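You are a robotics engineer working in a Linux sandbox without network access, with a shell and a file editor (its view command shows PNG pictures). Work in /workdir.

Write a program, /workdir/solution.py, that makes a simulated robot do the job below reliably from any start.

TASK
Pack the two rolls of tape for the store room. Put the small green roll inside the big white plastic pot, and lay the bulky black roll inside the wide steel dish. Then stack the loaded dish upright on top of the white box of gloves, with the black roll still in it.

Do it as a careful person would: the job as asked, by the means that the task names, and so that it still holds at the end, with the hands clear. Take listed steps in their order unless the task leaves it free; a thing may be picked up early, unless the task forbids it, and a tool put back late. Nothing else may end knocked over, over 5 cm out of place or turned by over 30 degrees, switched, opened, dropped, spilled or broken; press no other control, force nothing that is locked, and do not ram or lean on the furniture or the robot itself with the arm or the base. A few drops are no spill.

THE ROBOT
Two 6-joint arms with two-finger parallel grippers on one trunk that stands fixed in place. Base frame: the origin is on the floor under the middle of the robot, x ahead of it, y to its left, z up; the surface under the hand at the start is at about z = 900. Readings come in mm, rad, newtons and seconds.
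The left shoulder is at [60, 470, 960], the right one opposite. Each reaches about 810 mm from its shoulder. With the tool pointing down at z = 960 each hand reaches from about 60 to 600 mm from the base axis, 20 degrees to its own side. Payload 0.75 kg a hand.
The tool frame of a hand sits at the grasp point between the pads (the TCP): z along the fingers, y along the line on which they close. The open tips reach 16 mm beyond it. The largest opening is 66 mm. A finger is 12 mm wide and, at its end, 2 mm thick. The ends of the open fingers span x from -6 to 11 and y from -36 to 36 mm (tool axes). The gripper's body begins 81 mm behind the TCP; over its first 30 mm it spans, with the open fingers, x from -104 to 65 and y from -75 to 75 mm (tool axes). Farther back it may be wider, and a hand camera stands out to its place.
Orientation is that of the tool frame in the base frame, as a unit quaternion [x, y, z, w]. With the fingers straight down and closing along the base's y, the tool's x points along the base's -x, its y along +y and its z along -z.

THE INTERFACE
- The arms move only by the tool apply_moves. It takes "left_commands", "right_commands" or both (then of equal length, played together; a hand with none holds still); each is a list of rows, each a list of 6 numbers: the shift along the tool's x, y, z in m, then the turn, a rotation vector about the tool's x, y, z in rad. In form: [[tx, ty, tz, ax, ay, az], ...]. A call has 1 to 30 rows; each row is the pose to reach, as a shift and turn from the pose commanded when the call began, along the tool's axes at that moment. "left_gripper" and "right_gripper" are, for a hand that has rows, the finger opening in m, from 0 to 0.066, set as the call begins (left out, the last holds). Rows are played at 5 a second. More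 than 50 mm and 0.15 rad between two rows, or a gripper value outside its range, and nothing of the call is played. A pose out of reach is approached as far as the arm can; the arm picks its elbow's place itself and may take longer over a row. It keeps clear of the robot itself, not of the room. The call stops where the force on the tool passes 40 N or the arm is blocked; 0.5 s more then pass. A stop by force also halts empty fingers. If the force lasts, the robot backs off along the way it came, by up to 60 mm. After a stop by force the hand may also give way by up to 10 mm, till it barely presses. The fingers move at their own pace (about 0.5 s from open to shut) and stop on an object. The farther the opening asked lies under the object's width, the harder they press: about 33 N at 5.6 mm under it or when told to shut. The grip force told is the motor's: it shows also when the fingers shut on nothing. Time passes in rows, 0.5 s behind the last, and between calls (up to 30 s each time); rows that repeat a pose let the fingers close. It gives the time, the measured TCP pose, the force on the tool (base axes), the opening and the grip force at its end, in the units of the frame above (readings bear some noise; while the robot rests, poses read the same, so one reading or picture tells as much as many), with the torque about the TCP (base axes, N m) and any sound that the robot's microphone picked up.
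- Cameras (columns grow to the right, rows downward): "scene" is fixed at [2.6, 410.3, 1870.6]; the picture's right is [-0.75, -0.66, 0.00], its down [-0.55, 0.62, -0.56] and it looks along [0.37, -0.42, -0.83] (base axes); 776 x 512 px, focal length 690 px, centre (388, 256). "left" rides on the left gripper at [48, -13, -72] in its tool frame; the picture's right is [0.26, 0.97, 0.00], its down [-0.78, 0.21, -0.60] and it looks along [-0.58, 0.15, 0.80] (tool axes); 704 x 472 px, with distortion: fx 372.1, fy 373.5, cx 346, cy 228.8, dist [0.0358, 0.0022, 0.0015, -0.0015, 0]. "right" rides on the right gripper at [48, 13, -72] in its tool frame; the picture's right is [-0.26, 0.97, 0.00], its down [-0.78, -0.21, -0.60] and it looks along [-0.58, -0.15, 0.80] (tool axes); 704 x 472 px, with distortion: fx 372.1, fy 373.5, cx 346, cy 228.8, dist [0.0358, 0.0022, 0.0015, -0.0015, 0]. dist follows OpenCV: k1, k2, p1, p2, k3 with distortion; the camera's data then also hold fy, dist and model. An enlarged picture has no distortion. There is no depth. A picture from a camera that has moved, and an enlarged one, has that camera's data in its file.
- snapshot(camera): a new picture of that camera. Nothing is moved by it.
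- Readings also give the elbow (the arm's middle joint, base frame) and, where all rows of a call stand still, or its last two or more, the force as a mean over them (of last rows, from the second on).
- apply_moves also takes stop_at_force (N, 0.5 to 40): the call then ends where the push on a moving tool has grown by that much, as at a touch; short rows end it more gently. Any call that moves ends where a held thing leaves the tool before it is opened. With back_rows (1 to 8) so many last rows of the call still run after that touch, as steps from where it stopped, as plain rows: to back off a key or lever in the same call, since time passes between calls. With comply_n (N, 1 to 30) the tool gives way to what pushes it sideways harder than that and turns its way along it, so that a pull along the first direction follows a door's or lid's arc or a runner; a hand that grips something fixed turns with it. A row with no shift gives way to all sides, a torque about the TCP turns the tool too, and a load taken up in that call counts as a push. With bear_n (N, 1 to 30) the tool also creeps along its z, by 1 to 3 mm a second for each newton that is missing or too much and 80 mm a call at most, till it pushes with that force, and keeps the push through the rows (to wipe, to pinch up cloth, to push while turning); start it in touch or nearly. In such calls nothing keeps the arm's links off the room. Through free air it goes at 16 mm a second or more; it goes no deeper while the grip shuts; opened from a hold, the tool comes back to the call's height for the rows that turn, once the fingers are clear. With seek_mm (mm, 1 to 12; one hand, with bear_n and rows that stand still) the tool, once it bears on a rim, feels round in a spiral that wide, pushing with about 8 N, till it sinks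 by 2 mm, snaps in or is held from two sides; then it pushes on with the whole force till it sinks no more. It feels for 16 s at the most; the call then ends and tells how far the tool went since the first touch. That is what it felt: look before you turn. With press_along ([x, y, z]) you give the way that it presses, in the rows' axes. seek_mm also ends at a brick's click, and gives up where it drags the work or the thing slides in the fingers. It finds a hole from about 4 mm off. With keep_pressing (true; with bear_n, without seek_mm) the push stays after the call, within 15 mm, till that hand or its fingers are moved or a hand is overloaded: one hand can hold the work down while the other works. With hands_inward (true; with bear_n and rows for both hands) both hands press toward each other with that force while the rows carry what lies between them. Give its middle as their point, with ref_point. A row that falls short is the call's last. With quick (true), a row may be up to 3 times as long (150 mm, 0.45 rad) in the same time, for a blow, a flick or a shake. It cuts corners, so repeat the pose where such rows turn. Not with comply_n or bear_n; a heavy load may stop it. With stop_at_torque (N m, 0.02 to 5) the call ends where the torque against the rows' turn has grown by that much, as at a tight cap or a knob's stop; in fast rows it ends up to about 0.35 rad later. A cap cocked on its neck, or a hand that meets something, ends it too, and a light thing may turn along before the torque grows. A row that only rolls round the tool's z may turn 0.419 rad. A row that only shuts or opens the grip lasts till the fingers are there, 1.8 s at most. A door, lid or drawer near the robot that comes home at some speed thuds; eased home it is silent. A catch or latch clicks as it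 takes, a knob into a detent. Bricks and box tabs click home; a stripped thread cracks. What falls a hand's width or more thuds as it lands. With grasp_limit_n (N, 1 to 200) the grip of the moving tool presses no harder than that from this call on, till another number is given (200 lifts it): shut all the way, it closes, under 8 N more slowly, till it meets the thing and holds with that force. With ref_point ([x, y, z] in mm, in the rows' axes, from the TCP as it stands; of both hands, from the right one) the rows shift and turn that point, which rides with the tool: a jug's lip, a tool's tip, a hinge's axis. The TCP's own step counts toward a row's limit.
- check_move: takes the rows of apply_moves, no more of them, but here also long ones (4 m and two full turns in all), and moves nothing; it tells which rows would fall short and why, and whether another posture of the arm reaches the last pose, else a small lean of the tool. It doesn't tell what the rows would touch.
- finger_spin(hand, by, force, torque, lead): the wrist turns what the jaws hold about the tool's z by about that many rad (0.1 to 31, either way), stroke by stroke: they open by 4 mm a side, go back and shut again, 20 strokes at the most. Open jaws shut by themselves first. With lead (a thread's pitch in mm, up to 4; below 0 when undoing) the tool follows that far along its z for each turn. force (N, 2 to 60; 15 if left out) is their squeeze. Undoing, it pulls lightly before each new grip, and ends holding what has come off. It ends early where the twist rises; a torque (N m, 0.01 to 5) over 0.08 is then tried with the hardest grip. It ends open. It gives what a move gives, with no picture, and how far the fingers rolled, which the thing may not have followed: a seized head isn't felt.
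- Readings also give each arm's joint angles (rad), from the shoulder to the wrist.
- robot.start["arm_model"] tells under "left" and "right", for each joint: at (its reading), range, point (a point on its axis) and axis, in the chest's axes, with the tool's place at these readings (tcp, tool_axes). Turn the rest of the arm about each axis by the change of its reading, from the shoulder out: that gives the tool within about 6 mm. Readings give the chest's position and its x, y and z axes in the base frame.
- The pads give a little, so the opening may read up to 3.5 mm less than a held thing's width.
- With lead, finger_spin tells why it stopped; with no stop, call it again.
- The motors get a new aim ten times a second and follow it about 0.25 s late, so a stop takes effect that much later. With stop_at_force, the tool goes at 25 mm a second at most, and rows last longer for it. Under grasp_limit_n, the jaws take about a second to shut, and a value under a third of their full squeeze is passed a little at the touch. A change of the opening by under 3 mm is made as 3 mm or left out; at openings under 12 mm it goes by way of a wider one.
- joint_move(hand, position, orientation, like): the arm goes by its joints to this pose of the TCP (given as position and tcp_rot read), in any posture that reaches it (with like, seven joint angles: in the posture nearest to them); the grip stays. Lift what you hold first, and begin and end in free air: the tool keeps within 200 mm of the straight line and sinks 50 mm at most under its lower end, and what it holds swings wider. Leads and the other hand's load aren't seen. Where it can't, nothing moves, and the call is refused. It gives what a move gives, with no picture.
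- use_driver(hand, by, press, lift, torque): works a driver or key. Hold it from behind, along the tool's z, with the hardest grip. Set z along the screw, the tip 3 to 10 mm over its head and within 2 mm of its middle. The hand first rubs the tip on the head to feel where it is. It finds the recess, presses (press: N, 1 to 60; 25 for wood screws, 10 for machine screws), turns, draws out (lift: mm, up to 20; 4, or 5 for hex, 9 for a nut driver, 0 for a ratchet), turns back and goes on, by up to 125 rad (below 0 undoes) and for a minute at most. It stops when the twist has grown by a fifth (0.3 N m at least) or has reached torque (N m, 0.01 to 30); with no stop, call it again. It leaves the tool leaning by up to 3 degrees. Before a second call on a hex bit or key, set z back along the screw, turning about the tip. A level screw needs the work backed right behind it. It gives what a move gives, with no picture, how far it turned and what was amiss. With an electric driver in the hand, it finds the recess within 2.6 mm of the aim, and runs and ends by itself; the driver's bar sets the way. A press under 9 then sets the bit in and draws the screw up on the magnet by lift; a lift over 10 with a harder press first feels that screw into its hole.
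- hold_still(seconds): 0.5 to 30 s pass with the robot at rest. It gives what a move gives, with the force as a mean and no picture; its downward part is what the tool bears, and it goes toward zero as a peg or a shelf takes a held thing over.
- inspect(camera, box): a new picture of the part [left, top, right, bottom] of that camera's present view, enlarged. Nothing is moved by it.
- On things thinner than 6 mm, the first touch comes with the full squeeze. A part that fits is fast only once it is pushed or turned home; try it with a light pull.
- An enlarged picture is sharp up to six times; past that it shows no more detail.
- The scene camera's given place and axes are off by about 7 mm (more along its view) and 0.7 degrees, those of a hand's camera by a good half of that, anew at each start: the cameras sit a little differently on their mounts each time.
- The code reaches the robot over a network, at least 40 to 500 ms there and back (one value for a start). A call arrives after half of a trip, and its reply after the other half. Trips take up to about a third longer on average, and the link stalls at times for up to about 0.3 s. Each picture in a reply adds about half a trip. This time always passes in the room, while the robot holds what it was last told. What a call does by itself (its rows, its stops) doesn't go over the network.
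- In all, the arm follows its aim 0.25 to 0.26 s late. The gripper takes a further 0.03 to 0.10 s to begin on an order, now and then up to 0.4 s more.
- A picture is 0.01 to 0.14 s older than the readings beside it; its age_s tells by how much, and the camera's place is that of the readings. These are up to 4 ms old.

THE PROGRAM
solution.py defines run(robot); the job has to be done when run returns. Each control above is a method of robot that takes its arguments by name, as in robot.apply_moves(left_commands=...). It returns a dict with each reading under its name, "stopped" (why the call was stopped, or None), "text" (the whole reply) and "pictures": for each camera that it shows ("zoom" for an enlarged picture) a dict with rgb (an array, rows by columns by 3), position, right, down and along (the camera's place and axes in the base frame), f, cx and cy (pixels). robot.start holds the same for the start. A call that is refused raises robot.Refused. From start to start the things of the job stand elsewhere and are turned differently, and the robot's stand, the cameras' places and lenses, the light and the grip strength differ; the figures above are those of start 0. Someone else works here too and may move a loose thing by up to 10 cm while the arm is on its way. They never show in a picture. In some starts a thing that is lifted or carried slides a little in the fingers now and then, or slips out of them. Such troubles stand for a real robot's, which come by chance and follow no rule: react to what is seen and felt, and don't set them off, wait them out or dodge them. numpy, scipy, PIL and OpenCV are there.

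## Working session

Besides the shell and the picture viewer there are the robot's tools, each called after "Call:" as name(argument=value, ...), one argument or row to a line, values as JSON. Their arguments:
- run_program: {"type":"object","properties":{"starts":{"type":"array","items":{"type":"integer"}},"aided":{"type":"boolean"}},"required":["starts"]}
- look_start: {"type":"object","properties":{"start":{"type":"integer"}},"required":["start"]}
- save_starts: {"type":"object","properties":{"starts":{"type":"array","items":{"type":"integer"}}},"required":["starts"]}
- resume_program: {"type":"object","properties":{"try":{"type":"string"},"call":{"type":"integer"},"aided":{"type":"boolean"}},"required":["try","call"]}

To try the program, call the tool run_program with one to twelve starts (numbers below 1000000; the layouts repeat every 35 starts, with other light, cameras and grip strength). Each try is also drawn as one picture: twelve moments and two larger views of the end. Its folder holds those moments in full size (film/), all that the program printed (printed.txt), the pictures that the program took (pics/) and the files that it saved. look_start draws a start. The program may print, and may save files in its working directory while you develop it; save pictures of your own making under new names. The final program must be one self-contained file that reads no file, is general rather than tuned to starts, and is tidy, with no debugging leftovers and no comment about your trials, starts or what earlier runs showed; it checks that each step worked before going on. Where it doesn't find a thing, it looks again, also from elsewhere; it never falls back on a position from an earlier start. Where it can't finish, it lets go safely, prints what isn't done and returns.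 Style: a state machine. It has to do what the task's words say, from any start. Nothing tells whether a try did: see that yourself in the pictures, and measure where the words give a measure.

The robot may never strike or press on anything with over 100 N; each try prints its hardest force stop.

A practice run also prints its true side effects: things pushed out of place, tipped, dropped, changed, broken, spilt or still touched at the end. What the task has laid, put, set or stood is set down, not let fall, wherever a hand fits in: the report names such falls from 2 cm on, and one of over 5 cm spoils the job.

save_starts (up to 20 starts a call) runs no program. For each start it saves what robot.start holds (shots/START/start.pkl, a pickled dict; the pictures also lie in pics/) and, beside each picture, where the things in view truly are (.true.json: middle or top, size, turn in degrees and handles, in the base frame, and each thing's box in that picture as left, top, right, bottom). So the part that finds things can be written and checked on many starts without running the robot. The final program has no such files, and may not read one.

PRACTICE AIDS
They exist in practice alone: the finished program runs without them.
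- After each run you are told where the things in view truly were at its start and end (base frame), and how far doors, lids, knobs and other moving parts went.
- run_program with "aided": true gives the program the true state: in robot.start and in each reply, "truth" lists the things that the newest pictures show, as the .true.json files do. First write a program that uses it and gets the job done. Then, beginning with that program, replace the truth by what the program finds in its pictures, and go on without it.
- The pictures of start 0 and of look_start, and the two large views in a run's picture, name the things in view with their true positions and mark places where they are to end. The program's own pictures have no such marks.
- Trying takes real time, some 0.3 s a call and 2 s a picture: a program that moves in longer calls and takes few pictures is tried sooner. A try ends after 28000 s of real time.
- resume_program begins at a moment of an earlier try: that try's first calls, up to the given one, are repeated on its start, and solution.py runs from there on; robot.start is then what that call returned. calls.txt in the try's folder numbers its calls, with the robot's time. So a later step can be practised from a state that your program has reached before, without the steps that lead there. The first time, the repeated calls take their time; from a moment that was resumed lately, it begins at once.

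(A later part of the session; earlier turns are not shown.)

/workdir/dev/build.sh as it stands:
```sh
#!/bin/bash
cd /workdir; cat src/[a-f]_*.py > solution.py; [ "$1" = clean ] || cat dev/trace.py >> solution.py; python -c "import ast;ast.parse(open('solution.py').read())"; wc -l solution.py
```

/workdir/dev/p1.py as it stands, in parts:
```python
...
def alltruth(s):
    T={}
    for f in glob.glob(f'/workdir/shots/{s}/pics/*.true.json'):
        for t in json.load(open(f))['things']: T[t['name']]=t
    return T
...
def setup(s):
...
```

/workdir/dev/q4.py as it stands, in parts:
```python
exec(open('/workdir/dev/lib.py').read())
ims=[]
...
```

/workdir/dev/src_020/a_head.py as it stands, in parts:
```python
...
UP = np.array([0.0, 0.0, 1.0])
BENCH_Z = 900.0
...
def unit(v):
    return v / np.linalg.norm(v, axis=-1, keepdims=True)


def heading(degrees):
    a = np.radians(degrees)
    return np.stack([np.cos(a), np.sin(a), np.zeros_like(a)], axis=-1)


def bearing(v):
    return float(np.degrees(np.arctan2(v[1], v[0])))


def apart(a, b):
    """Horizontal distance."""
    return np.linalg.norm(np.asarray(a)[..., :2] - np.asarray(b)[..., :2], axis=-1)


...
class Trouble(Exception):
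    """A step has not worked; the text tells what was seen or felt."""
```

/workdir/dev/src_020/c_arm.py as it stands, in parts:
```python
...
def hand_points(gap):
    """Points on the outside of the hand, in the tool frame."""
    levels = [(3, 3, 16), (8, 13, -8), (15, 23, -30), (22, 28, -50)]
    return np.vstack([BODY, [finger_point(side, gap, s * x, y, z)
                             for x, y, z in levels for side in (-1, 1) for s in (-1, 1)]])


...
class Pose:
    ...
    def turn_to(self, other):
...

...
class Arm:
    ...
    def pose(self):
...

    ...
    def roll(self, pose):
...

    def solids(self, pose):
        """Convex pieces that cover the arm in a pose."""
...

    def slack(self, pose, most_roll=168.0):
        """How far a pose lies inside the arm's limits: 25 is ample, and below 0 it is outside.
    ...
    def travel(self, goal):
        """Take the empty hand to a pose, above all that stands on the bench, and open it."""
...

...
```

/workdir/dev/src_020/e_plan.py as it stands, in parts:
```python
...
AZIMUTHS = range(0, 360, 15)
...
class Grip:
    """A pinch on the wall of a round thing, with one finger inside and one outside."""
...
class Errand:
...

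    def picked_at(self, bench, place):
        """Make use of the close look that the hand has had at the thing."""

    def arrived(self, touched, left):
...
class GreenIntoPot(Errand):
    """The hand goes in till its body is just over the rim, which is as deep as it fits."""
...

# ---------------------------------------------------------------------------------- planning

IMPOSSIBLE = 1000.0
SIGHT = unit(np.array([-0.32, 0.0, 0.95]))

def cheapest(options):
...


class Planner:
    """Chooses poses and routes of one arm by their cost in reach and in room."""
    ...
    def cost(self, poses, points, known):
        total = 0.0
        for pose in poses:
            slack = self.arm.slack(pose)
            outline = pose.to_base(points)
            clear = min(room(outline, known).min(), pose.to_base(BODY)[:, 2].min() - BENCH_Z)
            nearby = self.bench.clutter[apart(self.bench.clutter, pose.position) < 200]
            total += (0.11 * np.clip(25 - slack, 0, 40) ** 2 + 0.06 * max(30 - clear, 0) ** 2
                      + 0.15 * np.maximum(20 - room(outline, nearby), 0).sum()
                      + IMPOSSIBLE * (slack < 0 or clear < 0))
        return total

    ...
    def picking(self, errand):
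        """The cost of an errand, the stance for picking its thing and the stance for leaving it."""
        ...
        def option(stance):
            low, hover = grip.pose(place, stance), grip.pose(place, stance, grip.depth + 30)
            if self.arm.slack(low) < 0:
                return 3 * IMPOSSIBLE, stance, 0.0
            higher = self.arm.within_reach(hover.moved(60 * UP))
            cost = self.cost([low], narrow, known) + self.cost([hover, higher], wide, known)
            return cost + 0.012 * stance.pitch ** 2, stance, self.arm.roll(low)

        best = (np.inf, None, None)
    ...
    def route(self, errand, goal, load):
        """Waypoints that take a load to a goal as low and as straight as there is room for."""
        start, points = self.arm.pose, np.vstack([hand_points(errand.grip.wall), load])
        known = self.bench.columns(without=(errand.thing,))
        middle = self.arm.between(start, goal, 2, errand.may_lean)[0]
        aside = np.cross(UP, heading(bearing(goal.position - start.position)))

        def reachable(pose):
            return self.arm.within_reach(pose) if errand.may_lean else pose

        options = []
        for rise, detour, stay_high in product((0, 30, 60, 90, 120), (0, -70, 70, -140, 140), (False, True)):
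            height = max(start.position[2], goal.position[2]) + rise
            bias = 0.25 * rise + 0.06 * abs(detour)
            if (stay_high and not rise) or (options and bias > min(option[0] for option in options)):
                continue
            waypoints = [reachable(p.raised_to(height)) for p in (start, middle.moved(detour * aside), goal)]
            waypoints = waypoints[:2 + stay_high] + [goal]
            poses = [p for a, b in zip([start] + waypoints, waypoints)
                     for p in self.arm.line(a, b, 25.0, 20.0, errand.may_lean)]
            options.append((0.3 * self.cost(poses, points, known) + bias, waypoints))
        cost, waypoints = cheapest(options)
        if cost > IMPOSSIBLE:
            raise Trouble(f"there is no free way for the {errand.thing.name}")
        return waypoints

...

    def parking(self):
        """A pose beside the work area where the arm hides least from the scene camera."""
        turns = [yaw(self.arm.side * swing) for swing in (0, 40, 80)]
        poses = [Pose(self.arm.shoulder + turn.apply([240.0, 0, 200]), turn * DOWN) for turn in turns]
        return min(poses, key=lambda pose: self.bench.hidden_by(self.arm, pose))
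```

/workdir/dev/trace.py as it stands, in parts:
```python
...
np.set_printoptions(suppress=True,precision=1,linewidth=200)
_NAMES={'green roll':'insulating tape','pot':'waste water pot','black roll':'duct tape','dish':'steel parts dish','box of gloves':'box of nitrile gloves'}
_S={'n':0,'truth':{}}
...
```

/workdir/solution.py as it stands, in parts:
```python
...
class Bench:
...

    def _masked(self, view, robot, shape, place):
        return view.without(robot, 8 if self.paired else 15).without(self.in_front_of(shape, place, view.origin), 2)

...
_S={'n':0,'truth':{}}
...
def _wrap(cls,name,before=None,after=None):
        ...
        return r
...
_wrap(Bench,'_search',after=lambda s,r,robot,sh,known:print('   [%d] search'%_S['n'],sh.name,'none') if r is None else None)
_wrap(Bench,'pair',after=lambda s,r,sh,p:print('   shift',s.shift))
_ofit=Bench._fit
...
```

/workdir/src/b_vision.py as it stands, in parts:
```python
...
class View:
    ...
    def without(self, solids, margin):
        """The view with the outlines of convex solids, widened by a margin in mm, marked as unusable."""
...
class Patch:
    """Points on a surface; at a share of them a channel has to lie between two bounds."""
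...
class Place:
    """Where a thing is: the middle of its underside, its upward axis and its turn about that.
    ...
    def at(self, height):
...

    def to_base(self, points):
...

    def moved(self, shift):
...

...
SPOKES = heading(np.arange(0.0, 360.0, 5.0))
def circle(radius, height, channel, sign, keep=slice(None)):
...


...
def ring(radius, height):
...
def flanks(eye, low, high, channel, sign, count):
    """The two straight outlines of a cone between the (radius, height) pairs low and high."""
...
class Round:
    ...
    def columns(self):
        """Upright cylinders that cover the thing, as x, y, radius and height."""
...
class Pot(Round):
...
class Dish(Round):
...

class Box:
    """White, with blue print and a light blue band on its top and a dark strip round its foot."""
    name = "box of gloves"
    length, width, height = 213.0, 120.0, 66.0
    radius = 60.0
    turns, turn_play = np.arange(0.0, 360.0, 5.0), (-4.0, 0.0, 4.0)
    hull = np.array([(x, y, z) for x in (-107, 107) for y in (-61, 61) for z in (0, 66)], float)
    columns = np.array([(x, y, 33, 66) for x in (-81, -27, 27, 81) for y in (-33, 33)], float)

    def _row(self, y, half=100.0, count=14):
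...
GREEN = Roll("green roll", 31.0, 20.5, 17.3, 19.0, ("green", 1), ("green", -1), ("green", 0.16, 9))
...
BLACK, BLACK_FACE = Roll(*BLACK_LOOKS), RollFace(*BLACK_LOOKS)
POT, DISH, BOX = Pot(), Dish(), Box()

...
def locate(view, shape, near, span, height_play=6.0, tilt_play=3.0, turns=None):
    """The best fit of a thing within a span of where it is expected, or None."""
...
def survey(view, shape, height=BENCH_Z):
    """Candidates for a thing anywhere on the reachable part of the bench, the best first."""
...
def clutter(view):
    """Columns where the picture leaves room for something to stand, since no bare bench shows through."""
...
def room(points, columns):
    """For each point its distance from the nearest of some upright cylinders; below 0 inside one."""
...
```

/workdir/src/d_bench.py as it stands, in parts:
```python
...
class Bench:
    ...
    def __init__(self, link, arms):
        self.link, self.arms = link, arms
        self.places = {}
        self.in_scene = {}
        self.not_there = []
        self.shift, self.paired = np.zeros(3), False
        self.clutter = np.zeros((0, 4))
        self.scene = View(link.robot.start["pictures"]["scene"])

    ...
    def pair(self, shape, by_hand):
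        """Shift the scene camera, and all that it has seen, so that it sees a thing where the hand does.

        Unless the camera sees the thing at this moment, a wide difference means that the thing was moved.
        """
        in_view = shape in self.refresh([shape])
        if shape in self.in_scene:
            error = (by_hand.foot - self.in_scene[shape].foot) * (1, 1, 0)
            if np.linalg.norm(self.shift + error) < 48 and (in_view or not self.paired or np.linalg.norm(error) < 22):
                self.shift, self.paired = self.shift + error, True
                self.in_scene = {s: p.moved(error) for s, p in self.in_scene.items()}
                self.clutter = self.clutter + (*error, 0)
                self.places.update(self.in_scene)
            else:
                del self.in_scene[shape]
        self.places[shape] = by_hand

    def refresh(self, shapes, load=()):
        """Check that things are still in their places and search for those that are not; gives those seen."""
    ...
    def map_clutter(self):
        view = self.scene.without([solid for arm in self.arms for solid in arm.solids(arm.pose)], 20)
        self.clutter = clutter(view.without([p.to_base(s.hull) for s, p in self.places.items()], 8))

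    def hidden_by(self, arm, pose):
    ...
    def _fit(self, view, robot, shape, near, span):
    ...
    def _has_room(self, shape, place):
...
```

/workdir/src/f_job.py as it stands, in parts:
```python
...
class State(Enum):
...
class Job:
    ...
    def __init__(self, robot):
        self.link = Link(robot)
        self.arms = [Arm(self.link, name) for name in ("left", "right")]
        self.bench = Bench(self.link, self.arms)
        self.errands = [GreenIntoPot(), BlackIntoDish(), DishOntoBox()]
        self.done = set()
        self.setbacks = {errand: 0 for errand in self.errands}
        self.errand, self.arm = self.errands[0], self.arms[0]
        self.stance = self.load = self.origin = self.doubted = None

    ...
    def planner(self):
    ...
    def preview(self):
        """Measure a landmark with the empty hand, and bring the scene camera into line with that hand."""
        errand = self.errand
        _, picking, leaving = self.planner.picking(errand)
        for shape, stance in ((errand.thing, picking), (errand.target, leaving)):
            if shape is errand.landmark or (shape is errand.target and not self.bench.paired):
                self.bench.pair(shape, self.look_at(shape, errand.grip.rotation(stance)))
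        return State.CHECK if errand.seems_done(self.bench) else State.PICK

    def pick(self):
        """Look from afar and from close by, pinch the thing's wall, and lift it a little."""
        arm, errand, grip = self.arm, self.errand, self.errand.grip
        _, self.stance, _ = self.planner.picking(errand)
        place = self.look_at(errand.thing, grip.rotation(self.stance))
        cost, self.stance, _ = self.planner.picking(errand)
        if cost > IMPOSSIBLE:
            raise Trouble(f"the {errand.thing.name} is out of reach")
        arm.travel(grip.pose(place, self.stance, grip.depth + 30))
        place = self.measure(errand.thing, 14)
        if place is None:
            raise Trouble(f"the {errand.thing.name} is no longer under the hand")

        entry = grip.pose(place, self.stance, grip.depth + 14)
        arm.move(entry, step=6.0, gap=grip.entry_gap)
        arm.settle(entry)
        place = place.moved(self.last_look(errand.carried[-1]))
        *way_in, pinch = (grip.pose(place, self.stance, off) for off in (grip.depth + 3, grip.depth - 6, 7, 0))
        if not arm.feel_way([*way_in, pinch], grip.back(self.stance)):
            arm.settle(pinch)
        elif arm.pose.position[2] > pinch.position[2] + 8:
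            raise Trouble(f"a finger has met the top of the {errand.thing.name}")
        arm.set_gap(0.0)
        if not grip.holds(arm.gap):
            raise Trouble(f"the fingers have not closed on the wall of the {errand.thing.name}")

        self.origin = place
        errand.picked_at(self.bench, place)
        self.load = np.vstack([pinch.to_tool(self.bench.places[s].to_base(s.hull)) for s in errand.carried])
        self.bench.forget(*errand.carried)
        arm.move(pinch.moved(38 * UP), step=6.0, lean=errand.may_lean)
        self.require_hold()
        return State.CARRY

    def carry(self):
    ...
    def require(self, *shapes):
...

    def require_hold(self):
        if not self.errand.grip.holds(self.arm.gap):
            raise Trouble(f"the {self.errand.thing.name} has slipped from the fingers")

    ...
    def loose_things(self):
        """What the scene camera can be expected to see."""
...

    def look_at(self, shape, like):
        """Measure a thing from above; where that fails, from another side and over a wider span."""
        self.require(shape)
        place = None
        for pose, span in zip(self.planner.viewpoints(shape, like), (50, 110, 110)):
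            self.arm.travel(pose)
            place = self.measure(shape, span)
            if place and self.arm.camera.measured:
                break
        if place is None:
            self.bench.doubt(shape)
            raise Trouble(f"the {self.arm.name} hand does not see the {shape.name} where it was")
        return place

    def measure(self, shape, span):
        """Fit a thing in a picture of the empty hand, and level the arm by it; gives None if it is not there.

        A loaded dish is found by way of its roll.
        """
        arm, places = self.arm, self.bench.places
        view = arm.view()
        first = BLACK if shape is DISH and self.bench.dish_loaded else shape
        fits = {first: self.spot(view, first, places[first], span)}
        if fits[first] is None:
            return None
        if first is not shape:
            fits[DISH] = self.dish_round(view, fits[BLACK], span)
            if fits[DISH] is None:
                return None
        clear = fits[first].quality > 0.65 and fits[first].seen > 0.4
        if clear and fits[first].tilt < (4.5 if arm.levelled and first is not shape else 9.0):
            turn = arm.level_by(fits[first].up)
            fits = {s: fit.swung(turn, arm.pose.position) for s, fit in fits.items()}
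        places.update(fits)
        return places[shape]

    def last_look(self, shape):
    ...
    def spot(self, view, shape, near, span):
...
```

View /workdir/view/a.png

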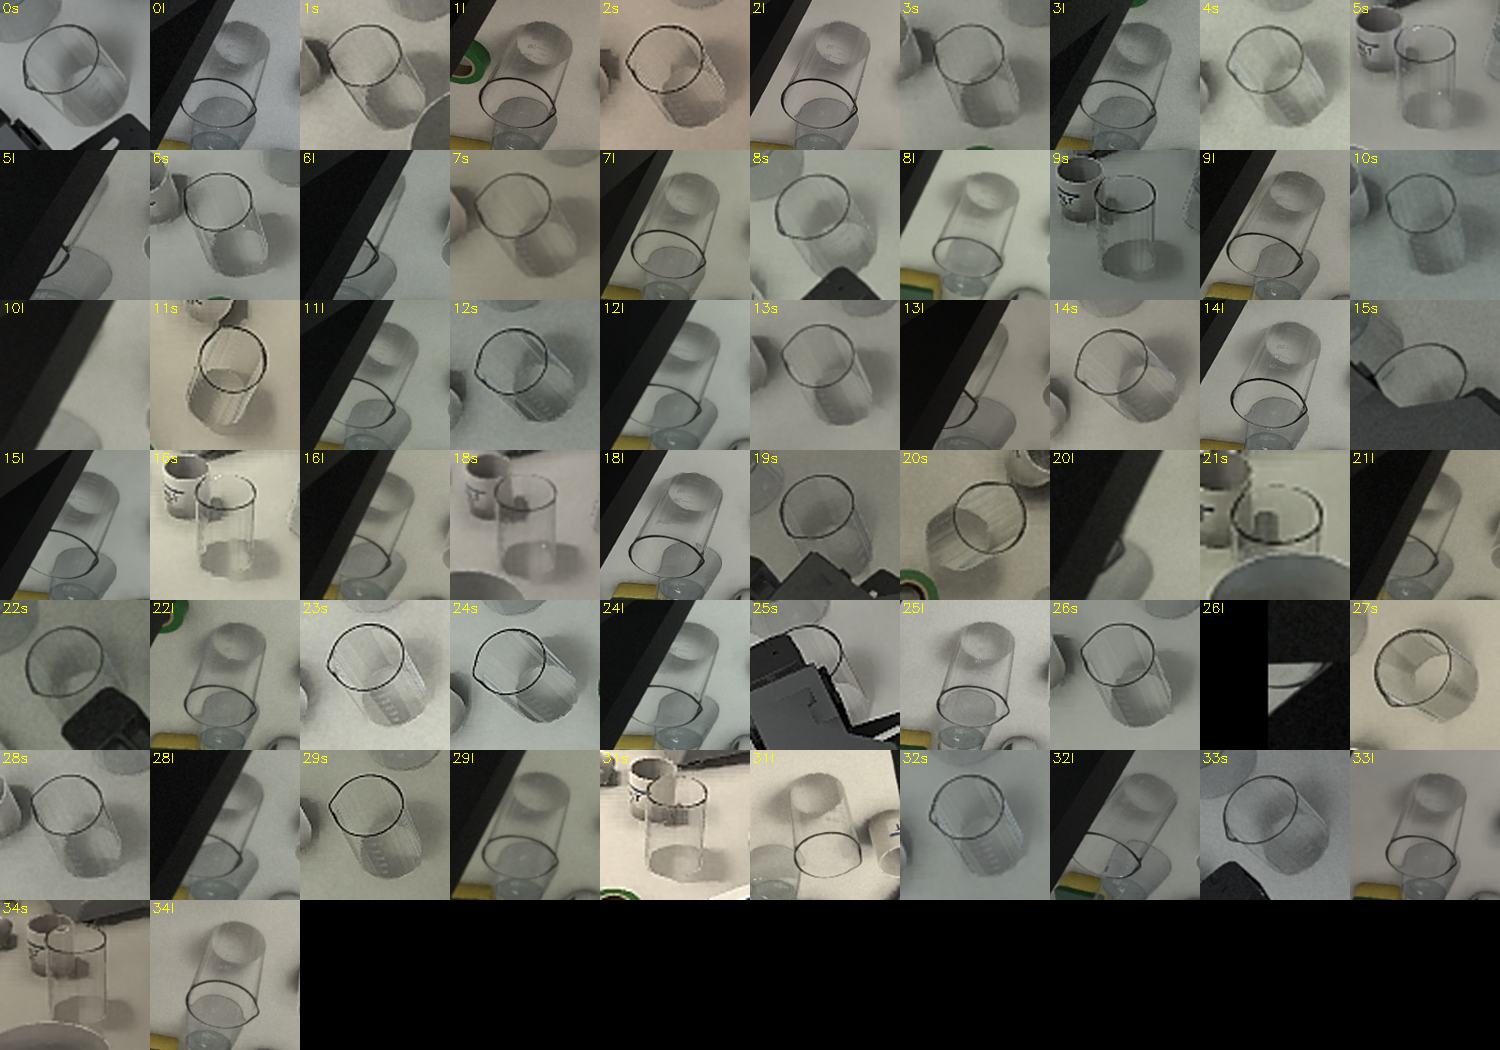

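```bash
cd /workdir; cp -r src dev/src_020b; python - <<'E'
import sys; sys.path.insert(0,'/workdir/dev'); from sub import *
sub(V,'''class Box:
''','''class Beaker(Round):
    """No part of the job, but a tall obstacle of clear glass, of which little shows but its dark rim."""
    name = "beaker"
    radius, height, foot_radius = 37.0, 95.0, 35.0

    def edges(self, eye):
        return [circle(35.8, self.height - 1, "light", 1), circle(33.6, self.height - 1, "light", -1),
                *flanks(eye, (34.5, 0), (34.5, self.height), "light", 0, 8)]

    def patches(self, eye):
        points = np.vstack([ring(29, self.height), ring(15, self.height), ring(42, self.height)])
        return [Patch(points, "light", -0.5, 9, 0.7), Patch(points, "warm", -0.12, 0.12, 0.7)]


class Box:
''')
sub(V,"POT, DISH, BOX = Pot(), Dish(), Box()","POT, DISH, BOX, BEAKER = Pot(), Dish(), Box(), Beaker()")
E
cat > dev/q5.py <<'E'
import sys; sys.argv,args=sys.argv[:1],sys.argv[1:]
exec(open('/workdir/dev/p1.py').read().split("if __name__")[0])
for s in range(35):
    r=setup(s)
    if r is None: continue
    link,arms,b,C=r; T=alltruth(s); t=time.process_time()
    robot=[x for a in arms for x in a.solids(a.pose)]
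    view=b.scene.without(robot,8)
    fits=[b._fit(b.scene,robot,BEAKER,p,6) for p in survey(view,BEAKER)]
    tb=np.array(T['beaker']['centre']) if 'beaker' in T else np.zeros(3)
    print(s,' | '.join('%3d q%.2f s%.2f r%d'%(apart(f.foot,tb),f.quality,f.seen,b._has_room(BEAKER,f)) for f in fits if f),'%.1fs'%(time.process_time()-t))
E
python dev/q5.py
```

```text
0   0 q1.00 s0.52 r1 | 118 q0.26 s1.00 r1 | 457 q0.29 s1.00 r0 1.0s
1   2 q0.87 s1.00 r1 | 121 q0.23 s0.91 r0 | 664 q0.31 s1.00 r0 1.0s
2   0 q0.96 s1.00 r1 | 174 q0.34 s1.00 r0 | 351 q0.40 s0.24 r0 1.0s
3   6 q0.89 s1.00 r1 | 750 q0.34 s1.00 r0 | 126 q0.24 s1.00 r0 0.9s
4 189 q0.25 s1.00 r1 |   4 q0.84 s1.00 r1 | 145 q0.34 s1.00 r0 0.9s
5   4 q0.80 s1.00 r1 | 199 q0.23 s0.96 r0 | 597 q0.43 s0.56 r1 0.9s
6   0 q0.92 s1.00 r1 | 170 q0.33 s1.00 r1 | 138 q0.33 s1.00 r0 0.9s
7   4 q0.82 s1.00 r1 | 173 q0.41 s0.47 r1 | 676 q0.23 s1.00 r0 1.0s
8   0 q0.91 s0.91 r1 | 147 q0.36 s1.00 r0 | 228 q0.30 s1.00 r1 1.0s
9 201 q0.30 s0.95 r1 | 119 q0.21 s1.00 r1 |   9 q0.78 s1.00 r1 1.0s
10   1 q0.89 s1.00 r1 | 126 q0.25 s1.00 r0 | 690 q0.27 s1.00 r0 1.0s
11 649 q0.60 s1.00 r0 | 163 q0.38 s1.00 r0 |   6 q0.82 s1.00 r1 0.9s
12   3 q0.87 s1.00 r1 | 185 q0.33 s1.00 r0 | 189 q0.34 s0.62 r1 0.9s
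13 178 q0.30 s1.00 r1 | 145 q0.34 s1.00 r0 |   1 q0.90 s1.00 r1 1.0s
14   1 q0.96 s1.00 r1 | 350 q0.46 s0.20 r0 | 149 q0.31 s1.00 r0 0.9s
15 164 q0.26 s0.59 r0 | 482 q0.28 s1.00 r1 | 511 q0.28 s1.00 r1 0.9s
16 330 q0.25 s1.00 r1 | 123 q0.29 s1.00 r1 | 128 q0.30 s1.00 r1 0.9s
17 615 q0.24 s0.99 r1 | 468 q0.43 s1.00 r0 | 361 q0.27 s1.00 r0 0.9s
18 112 q0.30 s1.00 r1 | 138 q0.35 s0.96 r0 | 132 q0.39 s1.00 r1 1.0s
19   3 q0.95 s0.34 r1 | 169 q0.34 s0.59 r0 | 231 q0.35 s0.58 r1 1.0s
20 654 q0.50 s1.00 r0 |   2 q0.88 s1.00 r1 | 174 q0.39 s1.00 r1 0.9s
21 160 q0.32 s1.00 r1 | 172 q0.19 s0.98 r1 | 114 q0.46 s0.97 r1 1.0s
22   3 q0.90 s0.78 r1 | 214 q0.42 s1.00 r1 | 108 q0.31 s0.51 r0 1.0s
23   2 q0.97 s1.00 r1 | 159 q0.36 s1.00 r0 | 196 q0.34 s0.60 r1 1.0s
24   3 q0.93 s1.00 r1 | 258 q0.00 s0.00 r0 | 189 q0.33 s0.42 r1 1.0s
25 143 q0.23 s1.00 r1 | 104 q0.40 s0.19 r1 | 664 q0.32 s1.00 r1 1.0s
26   2 q0.93 s1.00 r1 | 188 q0.42 s0.98 r0 | 185 q0.30 s1.00 r1 0.9s
27   1 q0.87 s1.00 r1 | 145 q0.31 s1.00 r0 | 101 q0.33 s1.00 r1 1.0s
28   0 q0.89 s1.00 r1 | 175 q0.35 s1.00 r1 | 139 q0.25 s1.00 r0 1.0s
29   2 q0.93 s1.00 r1 | 354 q0.00 s0.00 r0 | 201 q0.28 s1.00 r0 1.0s
30 712 q0.84 s1.00 r1 | 526 q0.39 s1.00 r0 | 782 q0.32 s1.00 r1 0.9s
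31   1 q0.68 s1.00 r1 | 153 q0.33 s0.96 r0 | 246 q0.31 s1.00 r1 0.9s
32   2 q0.93 s1.00 r1 | 163 q0.29 s1.00 r0 | 204 q0.38 s1.00 r1 1.0s
33   1 q0.91 s0.97 r1 | 170 q0.24 s1.00 r0 | 444 q0.26 s1.00 r0 1.2s
34   4 q0.62 s1.00 r1 | 278 q0.00 s0.00 r0 | 164 q0.38 s0.97 r1 0.9s
```

```bash
cd /workdir; python - <<'E'
import sys; sys.path.insert(0,'/workdir/dev'); from sub import *
sub(B,'''        self.clutter = np.zeros((0, 4))
''','''        self.clutter = self.glass = np.zeros((0, 4))
''')
sub(B,'''                self.clutter = self.clutter + (*error, 0)
''','''                self.clutter, self.glass = self.clutter + (*error, 0), self.glass + (*error, 0)
''')
sub(B,'''        self.clutter = clutter(view.without([p.to_base(s.hull) for s, p in self.places.items()], 8))
''','''        view = view.without([p.to_base(s.hull) for s, p in self.places.items()], 8)
        self.clutter = clutter(view)
        self.map_glass(view)

    def map_glass(self, view):
        for place in survey(view, BEAKER):
            fit = locate(view, BEAKER, place, 6, 4.0, 1.0)
            if fit and fit.quality > 0.6 and fit.seen > 0.25 and self._has_room(BEAKER, fit):
                self.glass = BEAKER.columns + (*fit.at(BEAKER.height)[:2], 0, BENCH_Z)
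                return
''')
sub(P,'''            total += (0.11 * np.clip(25 - slack, 0, 40) ** 2 + 0.06 * max(30 - clear, 0) ** 2
''','''            total += (0.11 * np.clip(25 - slack, 0, 40) ** 2 + 0.06 * max(30 - clear, 0) ** 2
                      + 0.12 * max(20 - room(outline, self.bench.glass).min(), 0) ** 2
''')
E
cat > dev/q6.py <<'E'
# green pick under random moves, beaker known
import sys; sys.argv,args=sys.argv[:1],sys.argv[1:]
exec(open('/workdir/dev/p1.py').read().split("if __name__")[0])
rng=np.random.default_rng(int(args[0]))
e=GreenIntoPot()
def plan(b,arms,C):
    opts=[(*Planner(b,a).picking(e),a) for a in arms[:1]];c,st,st2,a=min(opts,key=lambda o:o[0]);place=b.places[GREEN]
    P=np.vstack([e.grip.pose(place,st,o).to_base(hand_points(e.grip.entry_gap if o<40 else 66)) for o in (0,20,e.grip.depth+30,e.grip.depth+70)])
    return c,'cost %d pitch %d known %d true %d slack %d'%(c,st.pitch,min(room(P,b.columns(without=(GREEN,))).min(),99),min(room(P,C).min(),99),a.slack(e.grip.pose(place,st)))
for s in map(int,args[1:]):
  r=setup(s)
  if r is None: continue
  link,arms,b,C=r; true=dict(b.places); T=alltruth(s)
  if 'beaker' in T: b.glass=np.array([[*T['beaker']['centre'][:2],37,995]])
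  for sh in (None,GREEN,GREEN,GREEN,POT,POT,POT,POT,POT):
    b.places=dict(true); d=np.zeros(3)
    if sh:
      for _ in range(50):
        d=rng.uniform(50,95)*heading(rng.uniform(0,360)); p=true[sh].moved(d)
        pts=p.to_base(sh.hull); pts[:,2]=905
        if room(pts,np.vstack([b.columns(without=(sh,)),C,b.clutter])).min()>8 and pts[:,0].min()>245: break
      else: continue
      b.places[sh]=p
    c,t=plan(b,arms,C); extra=''
    if c>70:
        pot=b.places[POT]; gap=apart(pot.foot,b.places[GREEN].foot); b.places[POT]=pot.moved(40*unit(pot.foot-b.places[GREEN].foot)); extra='apart %d -> '%gap+plan(b,arms,C)[1]
    print(s,sh and sh.name[:3],d,t,extra,flush=True)
E
(python dev/q6.py 1 $(seq 0 2 34) > /tmp/q2a.txt 2>&1 &) ; timeout 570 python dev/q6.py 2 $(seq 1 2 33) > /tmp/q2b.txt 2>&1; sleep 10; wc -l /tmp/q2?.txt; cat /tmp/q2?.txt | grep -E 'apart|true (-|[0-7] )|Error'
```

```text
  162 /tmp/q2a.txt
  153 /tmp/q2b.txt
  315 total
0 gre [74. 13.  0.] cost 84 pitch -46 known 52 true -7 slack 23 apart 375 -> cost 84 pitch -46 known 52 true -7 slack 23
4 gre [62.  3.  0.] cost 83 pitch -46 known 26 true 31 slack 18 apart 318 -> cost 84 pitch -46 known 26 true 31 slack 18
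4 pot [76. 12.  0.] cost 101 pitch -24 known 15 true 37 slack 11 apart 180 -> cost 35 pitch -36 known 19 true 33 slack 24
4 pot [81. 34.  0.] cost 113 pitch -36 known 23 true 8 slack 24 apart 174 -> cost 35 pitch -36 known 19 true 33 slack 24
10 None [0. 0. 0.] cost 85 pitch 24 known 22 true 9 slack 25 apart 294 -> cost 86 pitch 24 known 22 true 9 slack 25
10 gre [ 63. -25.   0.] cost 154 pitch -46 known 2 true 24 slack 25 apart 347 -> cost 154 pitch -46 known 2 true 24 slack 25
10 gre [59. -4.  0.] cost 136 pitch -36 known 11 true 16 slack 18 apart 348 -> cost 136 pitch -36 known 11 true 16 slack 18
10 pot [ 49. -33.   0.] cost 87 pitch 24 known 22 true 9 slack 25 apart 265 -> cost 87 pitch 24 known 22 true 9 slack 25
10 pot [10. 55.  0.] cost 85 pitch 24 known 22 true 9 slack 25 apart 269 -> cost 85 pitch 24 known 22 true 9 slack 25
10 pot [-1. 85.  0.] cost 85 pitch 24 known 22 true 9 slack 25 apart 275 -> cost 85 pitch 24 known 22 true 9 slack 25
10 pot [ 52. -12.   0.] cost 86 pitch 24 known 22 true 9 slack 25 apart 252 -> cost 85 pitch 24 known 22 true 9 slack 25
10 pot [20. 48.  0.] cost 86 pitch 24 known 22 true 9 slack 25 apart 261 -> cost 85 pitch 24 known 22 true 9 slack 25
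16 pot [50. 17.  0.] cost 142 pitch 0 known 3 true 99 slack 13 apart 104 -> cost 7 pitch -12 known 26 true 99 slack 24
18 gre [94.  2.  0.] cost 109 pitch -46 known 27 true 16 slack 22 apart 253 -> cost 110 pitch -46 known 27 true 16 slack 22
18 gre [75. 23.  0.] cost 81 pitch -36 known 19 true 31 slack 20 apart 237 -> cost 81 pitch -36 known 19 true 31 slack 20
18 pot [47. 26.  0.] cost 293 pitch -36 known 1 true 6 slack 6 apart 113 -> cost 79 pitch -24 known 21 true 21 slack 20
18 pot [58. 60.  0.] cost 1334 pitch 12 known -19 true 29 slack 8 apart 110 -> cost 100 pitch -24 known 20 true 28 slack 14
18 pot [ 2. 59.  0.] cost 72 pitch -24 known 26 true 21 slack 20 apart 163 -> cost 17 pitch 24 known 30 true 52 slack 26
26 pot [ 26. -74.   0.] cost 79 pitch 0 known 62 true 73 slack 40 apart 201 -> cost 3000 pitch 0 known 50 true 67 slack 34
1 None [0. 0. 0.] cost 85 pitch -12 known 19 true 15 slack 11 apart 156 -> cost 25 pitch -24 known 21 true 14 slack 23
1 gre [-34. -52.   0.] cost 142 pitch -24 known 3 true 20 slack 12 apart 115 -> cost 18 pitch -12 known 30 true 16 slack 21
1 gre [-34. -61.   0.] cost 128 pitch -12 known 1 true 26 slack 17 apart 117 -> cost 14 pitch -24 known 26 true 19 slack 31
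1 pot [43. 33.  0.] cost 370 pitch 24 known 1 true -13 slack 4 apart 107 -> cost 106 pitch -24 known 6 true 18 slack 17
5 None [0. 0. 0.] cost 85 pitch -46 known 17 true 33 slack 24 apart 333 -> cost 85 pitch -46 known 17 true 33 slack 24
5 pot [ 24. -45.   0.] cost 85 pitch -46 known 17 true 33 slack 24 apart 317 -> cost 85 pitch -46 known 17 true 33 slack 24
5 pot [51. 19.  0.] cost 86 pitch -46 known 17 true 33 slack 24 apart 281 -> cost 85 pitch -46 known 17 true 33 slack 24
5 pot [61. 19.  0.] cost 85 pitch -46 known 17 true 33 slack 24 apart 271 -> cost 85 pitch -46 known 17 true 33 slack 24
5 pot [73.  3.  0.] cost 87 pitch -46 known 16 true 33 slack 24 apart 260 -> cost 86 pitch -46 known 17 true 33 slack 24
5 pot [14. 55.  0.] cost 85 pitch -46 known 17 true 33 slack 24 apart 320 -> cost 85 pitch -46 known 17 true 33 slack 24
9 pot [33. 47.  0.] cost 70 pitch -46 known 12 true 33 slack 24 apart 259 -> cost 68 pitch -46 known 12 true 33 slack 24
9 pot [55. 24.  0.] cost 70 pitch -46 known 12 true 33 slack 24 apart 239 -> cost 69 pitch -46 known 12 true 33 slack 24
13 pot [58. 62.  0.] cost 147 pitch -12 known 12 true 16 slack 7 apart 124 -> cost 26 pitch -12 known 25 true 37 slack 17
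13 pot [55. 58.  0.] cost 137 pitch -12 known 14 true 16 slack 7 apart 126 -> cost 27 pitch -12 known 25 true 37 slack 17
23 gre [-91.  -9.   0.] cost 73 pitch -36 known 16 true 33 slack 16 apart 106 -> cost 3 pitch -12 known 29 true 44 slack 31
23 pot [ 80. -14.   0.] cost 181 pitch -36 known 11 true 4 slack 10 apart 116 -> cost 43 pitch -24 known 23 true 22 slack 22
25 pot [87. 17.  0.] cost 157 pitch -24 known 8 true 25 slack 9 apart 143 -> cost 33 pitch -24 known 24 true 17 slack 17
```

```bash
cd /workdir; python - <<'E'
import sys; sys.path.insert(0,'/workdir/dev'); from sub import *
sub(B,'''        self.not_there = []
''','''        self.not_there, self.failed_grasps = [], []
''')
sub(P,'''    def picked_at(self, bench, place):
        """Make use of the close look that the hand has had at the thing."""
''','''    def spots(self, origin, picked):
        """The drawback, the place and the stance for each way of setting the thing down where it came from."""
        shifts = [np.zeros(3)] + [r * s for r in (40, 80) for s in SPOKES[::9] if origin.foot[2] < BENCH_Z + 30]
        return [(0.5 * np.linalg.norm(shift), Place(origin.foot + shift, UP), replace(picked, azimuth=azimuth))
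                for shift in shifts for azimuth in AZIMUTHS[::2]]

    def picked_at(self, bench, place):
        """Make use of the close look that the hand has had at the thing."""
''')
sub(P,'''

# ---------------------------------------------------------------------------------- planning
''','''

class PotAside(Errand):
    """Where the pot leaves the hand no room at a thing, it is moved a little, only once and without turning it."""
    words = "setting the pot a little aside"
    thing, target, carried = POT, POT, (POT,)
    rest, weight, hover = 0.0, 1.0, 45
    grip = Grip(radius=60.3, height=118.0, depth=24, flare=3.5, slope=3.5, wall=2.0, entry_gap=26, release_gap=16)

    def __init__(self):
        self.away, self.spent = 0.0, False

    def may_free(self, bench, shape):
        if self.spent or POT not in bench.places:
            return False
        pot, thing = bench.places[POT].foot, bench.places[shape].foot
        self.away = bearing(pot - thing)
        return apart(pot, thing) < POT.radius + shape.radius + 57

    def stances(self, picked):
        return [picked]

    def spots(self, origin, picked):
        return [(drawback, Place(origin.foot + distance * heading(self.away + turn), UP), picked)
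                for distance, drawback in ((38, 0), (20, 100), (0, 200)) for turn in (0, -25, 25, -50, 50)]

    def picked_at(self, bench, place):
        self.spent = True


# ---------------------------------------------------------------------------------- planning
''')
sub(P,'''IMPOSSIBLE = 1000.0
''','''CRAMPED, IMPOSSIBLE = 110.0, 1000.0
''')
sub(P,'''            return cost + 0.012 * stance.pitch ** 2, stance, self.arm.roll(low)
''','''            likeness = sum(max(1 - low.turn_to(failed) / 50 - apart(low.position, failed.position) / 80, 0)
                           for failed in self.bench.failed_grasps)
            return cost + 0.012 * stance.pitch ** 2 + 50 * likeness, stance, self.arm.roll(low)
''')
a=open(P).read(); i=a.index("        options = []\n        for shift in [np.zeros(3)] + [r * s for r in (40, 80)"); j=a.index("    def parking(self)")
open(P,'w').write(a[:i]+'''
        def option(drawback, spot, stance):
            poses = [errand.grip.pose(spot.moved(height * UP), stance) for height in (0, 45)]
            towards_edge = max(min(origin.foot[0], 320) - spot.foot[0], 0)
            return self.cost(poses, points, known) + drawback + 2 * towards_edge, spot, stance

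        return cheapest(option(*way) for way in errand.spots(origin, picked))[1:]

'''+a[j:])
sub(J,'''        self.done = set()
        self.setbacks = {errand: 0 for errand in self.errands}
''','''        self.pot_aside = PotAside()
        self.done = set()
        self.setbacks = {errand: 0 for errand in (*self.errands, self.pot_aside)}
''')
sub(J,'''            if shape is errand.landmark or (shape is errand.target and not self.bench.paired):
''','''            if shape is errand.landmark or (shape is errand.target and not self.scene_vouches_for(shape)):
''')
sub(J,'''        cost, self.stance, _ = self.planner.picking(errand)
        if cost > IMPOSSIBLE:
            raise Trouble(f"the {errand.thing.name} is out of reach")
        arm.travel(grip.pose(place, self.stance, grip.depth + 30))
''','''        self.bench.refresh([shape for shape in self.loose_things() if shape not in errand.carried])
        self.require(errand.target)
        cost, self.stance, _ = self.planner.picking(errand)
        if cost > CRAMPED and self.can_make_room():
            self.errand = self.pot_aside
            return State.PICK
        if cost > IMPOSSIBLE:
            raise Trouble(f"the {errand.thing.name} is out of reach")
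        self.bench.failed_grasps.append(grip.pose(place, self.stance))
        arm.travel(grip.pose(place, self.stance, grip.depth + 30))
''')
sub(J,'''        self.origin = place
''','''        self.origin, self.bench.failed_grasps = place, []
''')
sub(J,'''        self.require_hold()
        return State.CARRY
''','''        self.require_hold()
        return State.PUT_BACK if errand is self.pot_aside else State.CARRY
''')
sub(J,'''    def require_hold(self):
''','''    def can_make_room(self):
        aside = self.pot_aside
        return self.errand is not aside and self.setbacks[aside] < 3 and aside.may_free(self.bench, self.errand.thing)

    def require_hold(self):
''')
sub(J,'''    def look_at(self, shape, like):
''','''    def scene_vouches_for(self, shape):
        return self.bench.paired and shape in self.bench.refresh([shape])

    def look_at(self, shape, like):
''')
sub(J,'''        places.update(fits)
        return places[shape]
''','''        places.update(fits)
        return places[shape]
''')
E
grep -n "def look_at" -A16 src/f_job.py
```

```text
286:    def look_at(self, shape, like):
287-        """Measure a thing from above; where that fails, from another side and over a wider span."""
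288-        self.require(shape)
289-        place = None
290-        for pose, span in zip(self.planner.viewpoints(shape, like), (50, 110, 110)):
291-            self.arm.travel(pose)
292-            place = self.measure(shape, span)
293-            if place and self.arm.camera.measured:
294-                break
295-        if place is None:
296-            self.bench.doubt(shape)
297-            raise Trouble(f"the {self.arm.name} hand does not see the {shape.name} where it was")
298-        return place
299-
300-    def measure(self, shape, span):
301-        """Fit a thing in a picture of the empty hand, and level the arm by it; gives None if it is not there.
302-
```

```bash
cd /workdir; python - <<'E'
import sys; sys.path.insert(0,'/workdir/dev'); from sub import *
sub(B,'''        view = view.without([p.to_base(s.hull) for s, p in self.places.items()], 8)
        self.clutter = clutter(view)
        self.map_glass(view)

    def map_glass(self, view):
        for place in survey(view, BEAKER):
''','''        self.clutter = clutter(self._without_known(view))
        self.map_glass(view)

    def map_glass(self, view):
        view = self._without_known(view)
        for place in survey(view, BEAKER):
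''')
sub(B,'''    def _masked(self, view, robot, shape, place):
''','''    def _without_known(self, view):
        return view.without([place.to_base(shape.hull) for shape, place in self.places.items()], 8)

    def _masked(self, view, robot, shape, place):
''')
sub(J,'''            raise Trouble(f"the {self.arm.name} hand does not see the {shape.name} where it was")
''','''            raise Trouble(f"the {self.arm.name} hand does not see the {shape.name} where it was")
        if not len(self.bench.glass):
            self.bench.map_glass(self.arm.view())
''')
sub(T,'''_wrap(Bench,'pair',''','''_wrap(Bench,'map_glass',after=lambda s,r,v:print('   glass',s.glass,_S['truth'].get('beaker',{}).get('centre')))
_wrap(Planner,'picking',after=lambda s,r,e:print('   plan %.0f'%r[0],r[1]) if _sys._getframe(2).f_code.co_name=='pick' else None)
_wrap(Bench,'pair',''')
E
dev/build.sh; python -c "import ast;ast.parse(open('solution.py').read())"; wc -l solution.py
```

```text
1944 solution.py
1944 solution.py
```

Call:
run_program(
  starts=[1506],
  aided=true,
)

```text
start 1506: the program crashed; ended at 10 s after 6 calls; force stops 0; side effects: none; picture: runs/021_start1506/film.png
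truly, at the start (base frame, mm): insulating tape middle [596.0, 307.0, 909.0], turned 6.0 degrees; waste water pot middle [446.0, 262.0, 965.0], turned -7.0 degrees; duct tape middle [297.0, -221.0, 924.0], turned -43.0 degrees; parts dish top [361.0, -14.0, 914.0], turned 124.0 degrees; steel parts dish middle [361.0, -14.0, 921.0], turned 124.0 degrees; box of nitrile gloves middle [540.0, 70.0, 933.0], turned -90.0 degrees; coarse filter middle [565.0, -455.0, 950.0], turned -99.0 degrees; beaker middle [550.0, 400.0, 947.0], turned -90.0 degrees; absolute filter middle [545.0, -360.0, 950.0], turned -86.0 degrees; salt pot middle [570.0, 510.0, 930.0], turned -90.0 degrees; weighing dish middle [530.0, 615.0, 912.0], turned -90.0 degrees; clogged filter middle [570.0, -270.0, 950.0], turned -77.0 degrees; flask of salt water middle [690.0, 390.0, 972.0], turned -90.0 degrees; memory card middle [530.0, -180.0, 902.0], turned -78.0 degrees
truly, at the end (base frame, mm): insulating tape middle [596.0, 307.0, 909.0], turned 6.0 degrees; waste water pot middle [446.0, 262.0, 965.0], turned -7.0 degrees; duct tape middle [297.0, -221.0, 924.0], turned -43.0 degrees; parts dish top [361.0, -14.0, 914.0], turned 124.0 degrees; steel parts dish middle [361.0, -14.0, 921.0], turned 124.0 degrees; box of nitrile gloves middle [540.0, 70.0, 933.0], turned -90.0 degrees; coarse filter middle [565.0, -455.0, 950.0], turned -99.0 degrees; beaker middle [550.0, 400.0, 947.0], turned -90.0 degrees; absolute filter middle [545.0, -360.0, 950.0], turned -86.0 degrees; salt pot middle [570.0, 510.0, 930.0], turned -90.0 degrees; weighing dish middle [530.0, 615.0, 912.0], turned -90.0 degrees; clogged filter middle [570.0, -270.0, 950.0], turned -77.0 degrees; flask of salt water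 middle [690.0, 390.0, 972.0], turned -90.0 degrees; memory card middle [530.0, -180.0, 902.0], turned -78.0 degrees

Traceback (most recent call last):
  File "solution.py", line 1938, in run
    with contextlib.redirect_stdout(buf): _orun(robot)
                                          ~~~~~^^^^^^^
  File "solution.py", line 1857, in run
    Job(robot).run()
    ~~~~~~~~~~~~~~^^
  File "solution.py", line 1487, in run
    state = getattr(self, state.name.lower())()
  File "solution.py", line 1870, in g
    r=f(self,*a,**k)
  File "solution.py", line 1509, in survey
    self.bench.map_clutter()
    ~~~~~~~~~~~~~~~~~~~~~~^^
  File "solution.py", line 997, in map_clutter
    self.map_glass(view)
    ~~~~~~~~~~~~~~^^^^^^
  File "solution.py", line 1870, in g
    r=f(self,*a,**k)
  File "solution.py", line 1002, in map_glass
    fit = locate(view, BEAKER, place, 6, 4.0, 1.0)
  File "solution.py", line 1908, in locate
    if a[:2] in ((4.0,1.0),(1.0,0.5),(8.0,4.0)): print('   [%d] confirm'%_S['n'],shape.name,_fmt(r),'aim',near.foot,span,_tr(shape))
                                                                                                                         ~~~^^^^^^^
  File "solution.py", line 1886, in _tr
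    t=_S['truth'].get(_NAMES[shape.name])
                      ~~~~~~^^^^^^^^^^^^
KeyError: 'beaker'
```

```bash
cd /workdir; sed -i "s/_NAMES={'green roll'/_NAMES={'beaker':'beaker','green roll'/; s/if a\[:2\] in ((4.0,1.0)/if shape is not BEAKER and a[:2] in ((4.0,1.0)/" dev/trace.py; dev/build.sh
```

```text
1944 solution.py
```

Call:
run_program(
  starts=[1506],
  aided=true,
)

```text
start 1506: the program ran to its end; ended at 281 s after 189 calls; force stops 0; side effects: none; picture: runs/022_start1506/film.png
truly, at the start (base frame, mm): insulating tape middle [596.0, 307.0, 909.0], turned 6.0 degrees; waste water pot middle [446.0, 262.0, 965.0], turned -7.0 degrees; duct tape middle [297.0, -221.0, 924.0], turned -43.0 degrees; parts dish top [361.0, -14.0, 914.0], turned 124.0 degrees; steel parts dish middle [361.0, -14.0, 921.0], turned 124.0 degrees; box of nitrile gloves middle [540.0, 70.0, 933.0], turned -90.0 degrees; coarse filter middle [565.0, -455.0, 950.0], turned -99.0 degrees; beaker middle [550.0, 400.0, 947.0], turned -90.0 degrees; absolute filter middle [545.0, -360.0, 950.0], turned -86.0 degrees; salt pot middle [570.0, 510.0, 930.0], turned -90.0 degrees; weighing dish middle [530.0, 615.0, 912.0], turned -90.0 degrees; clogged filter middle [570.0, -270.0, 950.0], turned -77.0 degrees; flask of salt water middle [690.0, 390.0, 972.0], turned -90.0 degrees; memory card middle [530.0, -180.0, 902.0], turned -78.0 degrees
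truly, at the end (base frame, mm): waste water pot middle [418.0, 309.0, 965.0], turned -8.0 degrees; duct tape middle [542.0, 71.0, 1004.0], turned -8.0 degrees; steel parts dish middle [540.0, 71.0, 987.0], turned 149.0 degrees; box of nitrile gloves middle [540.0, 70.0, 933.0], turned -90.0 degrees; beaker middle [550.0, 400.0, 947.0], turned -90.0 degrees; coarse filter middle [565.0, -455.0, 950.0], turned -99.0 degrees; absolute filter middle [545.0, -360.0, 950.0], turned -86.0 degrees; clogged filter middle [570.0, -270.0, 950.0], turned -77.0 degrees; flask of salt water middle [690.0, 390.0, 972.0], turned -90.0 degrees
truly, parts that move: lab balance tare button slides from 0 (shut) to 2 (open) mm: -0 at the start, -0 to -0 on the way, -0 at the end; generator head turns from 0 (shut) to 100 (open) degrees: -0 at the start, -0 to -0 on the way, -0 at the end; generator switch turns from -12 (shut) to 12 (open) degrees: -12 at the start, -12 to -12 on the way, -12 at the end; lab balance side door slides from 0 (shut) to 108 (open) mm: 0 at the start, 0 to 0 on the way, 0 at the end; cleaner spray trigger turns from 0 (shut) to 20 (open) degrees: -0 at the start, -0 to -0 on the way, -0 at the end; top drawer slides from 0 (shut) to 475 (open) mm: 0 at the start, 0 to 0 on the way, 0 at the end; fan speed dial turns from -120 (shut) to 120 (open) degrees: -120 at the start, -120 to -120 on the way, -120 at the end; second drawer slides from 0 (shut) to 475 (open) mm: 0 at the start, 0 to 0 on the way, 0 at the end
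All done.
```

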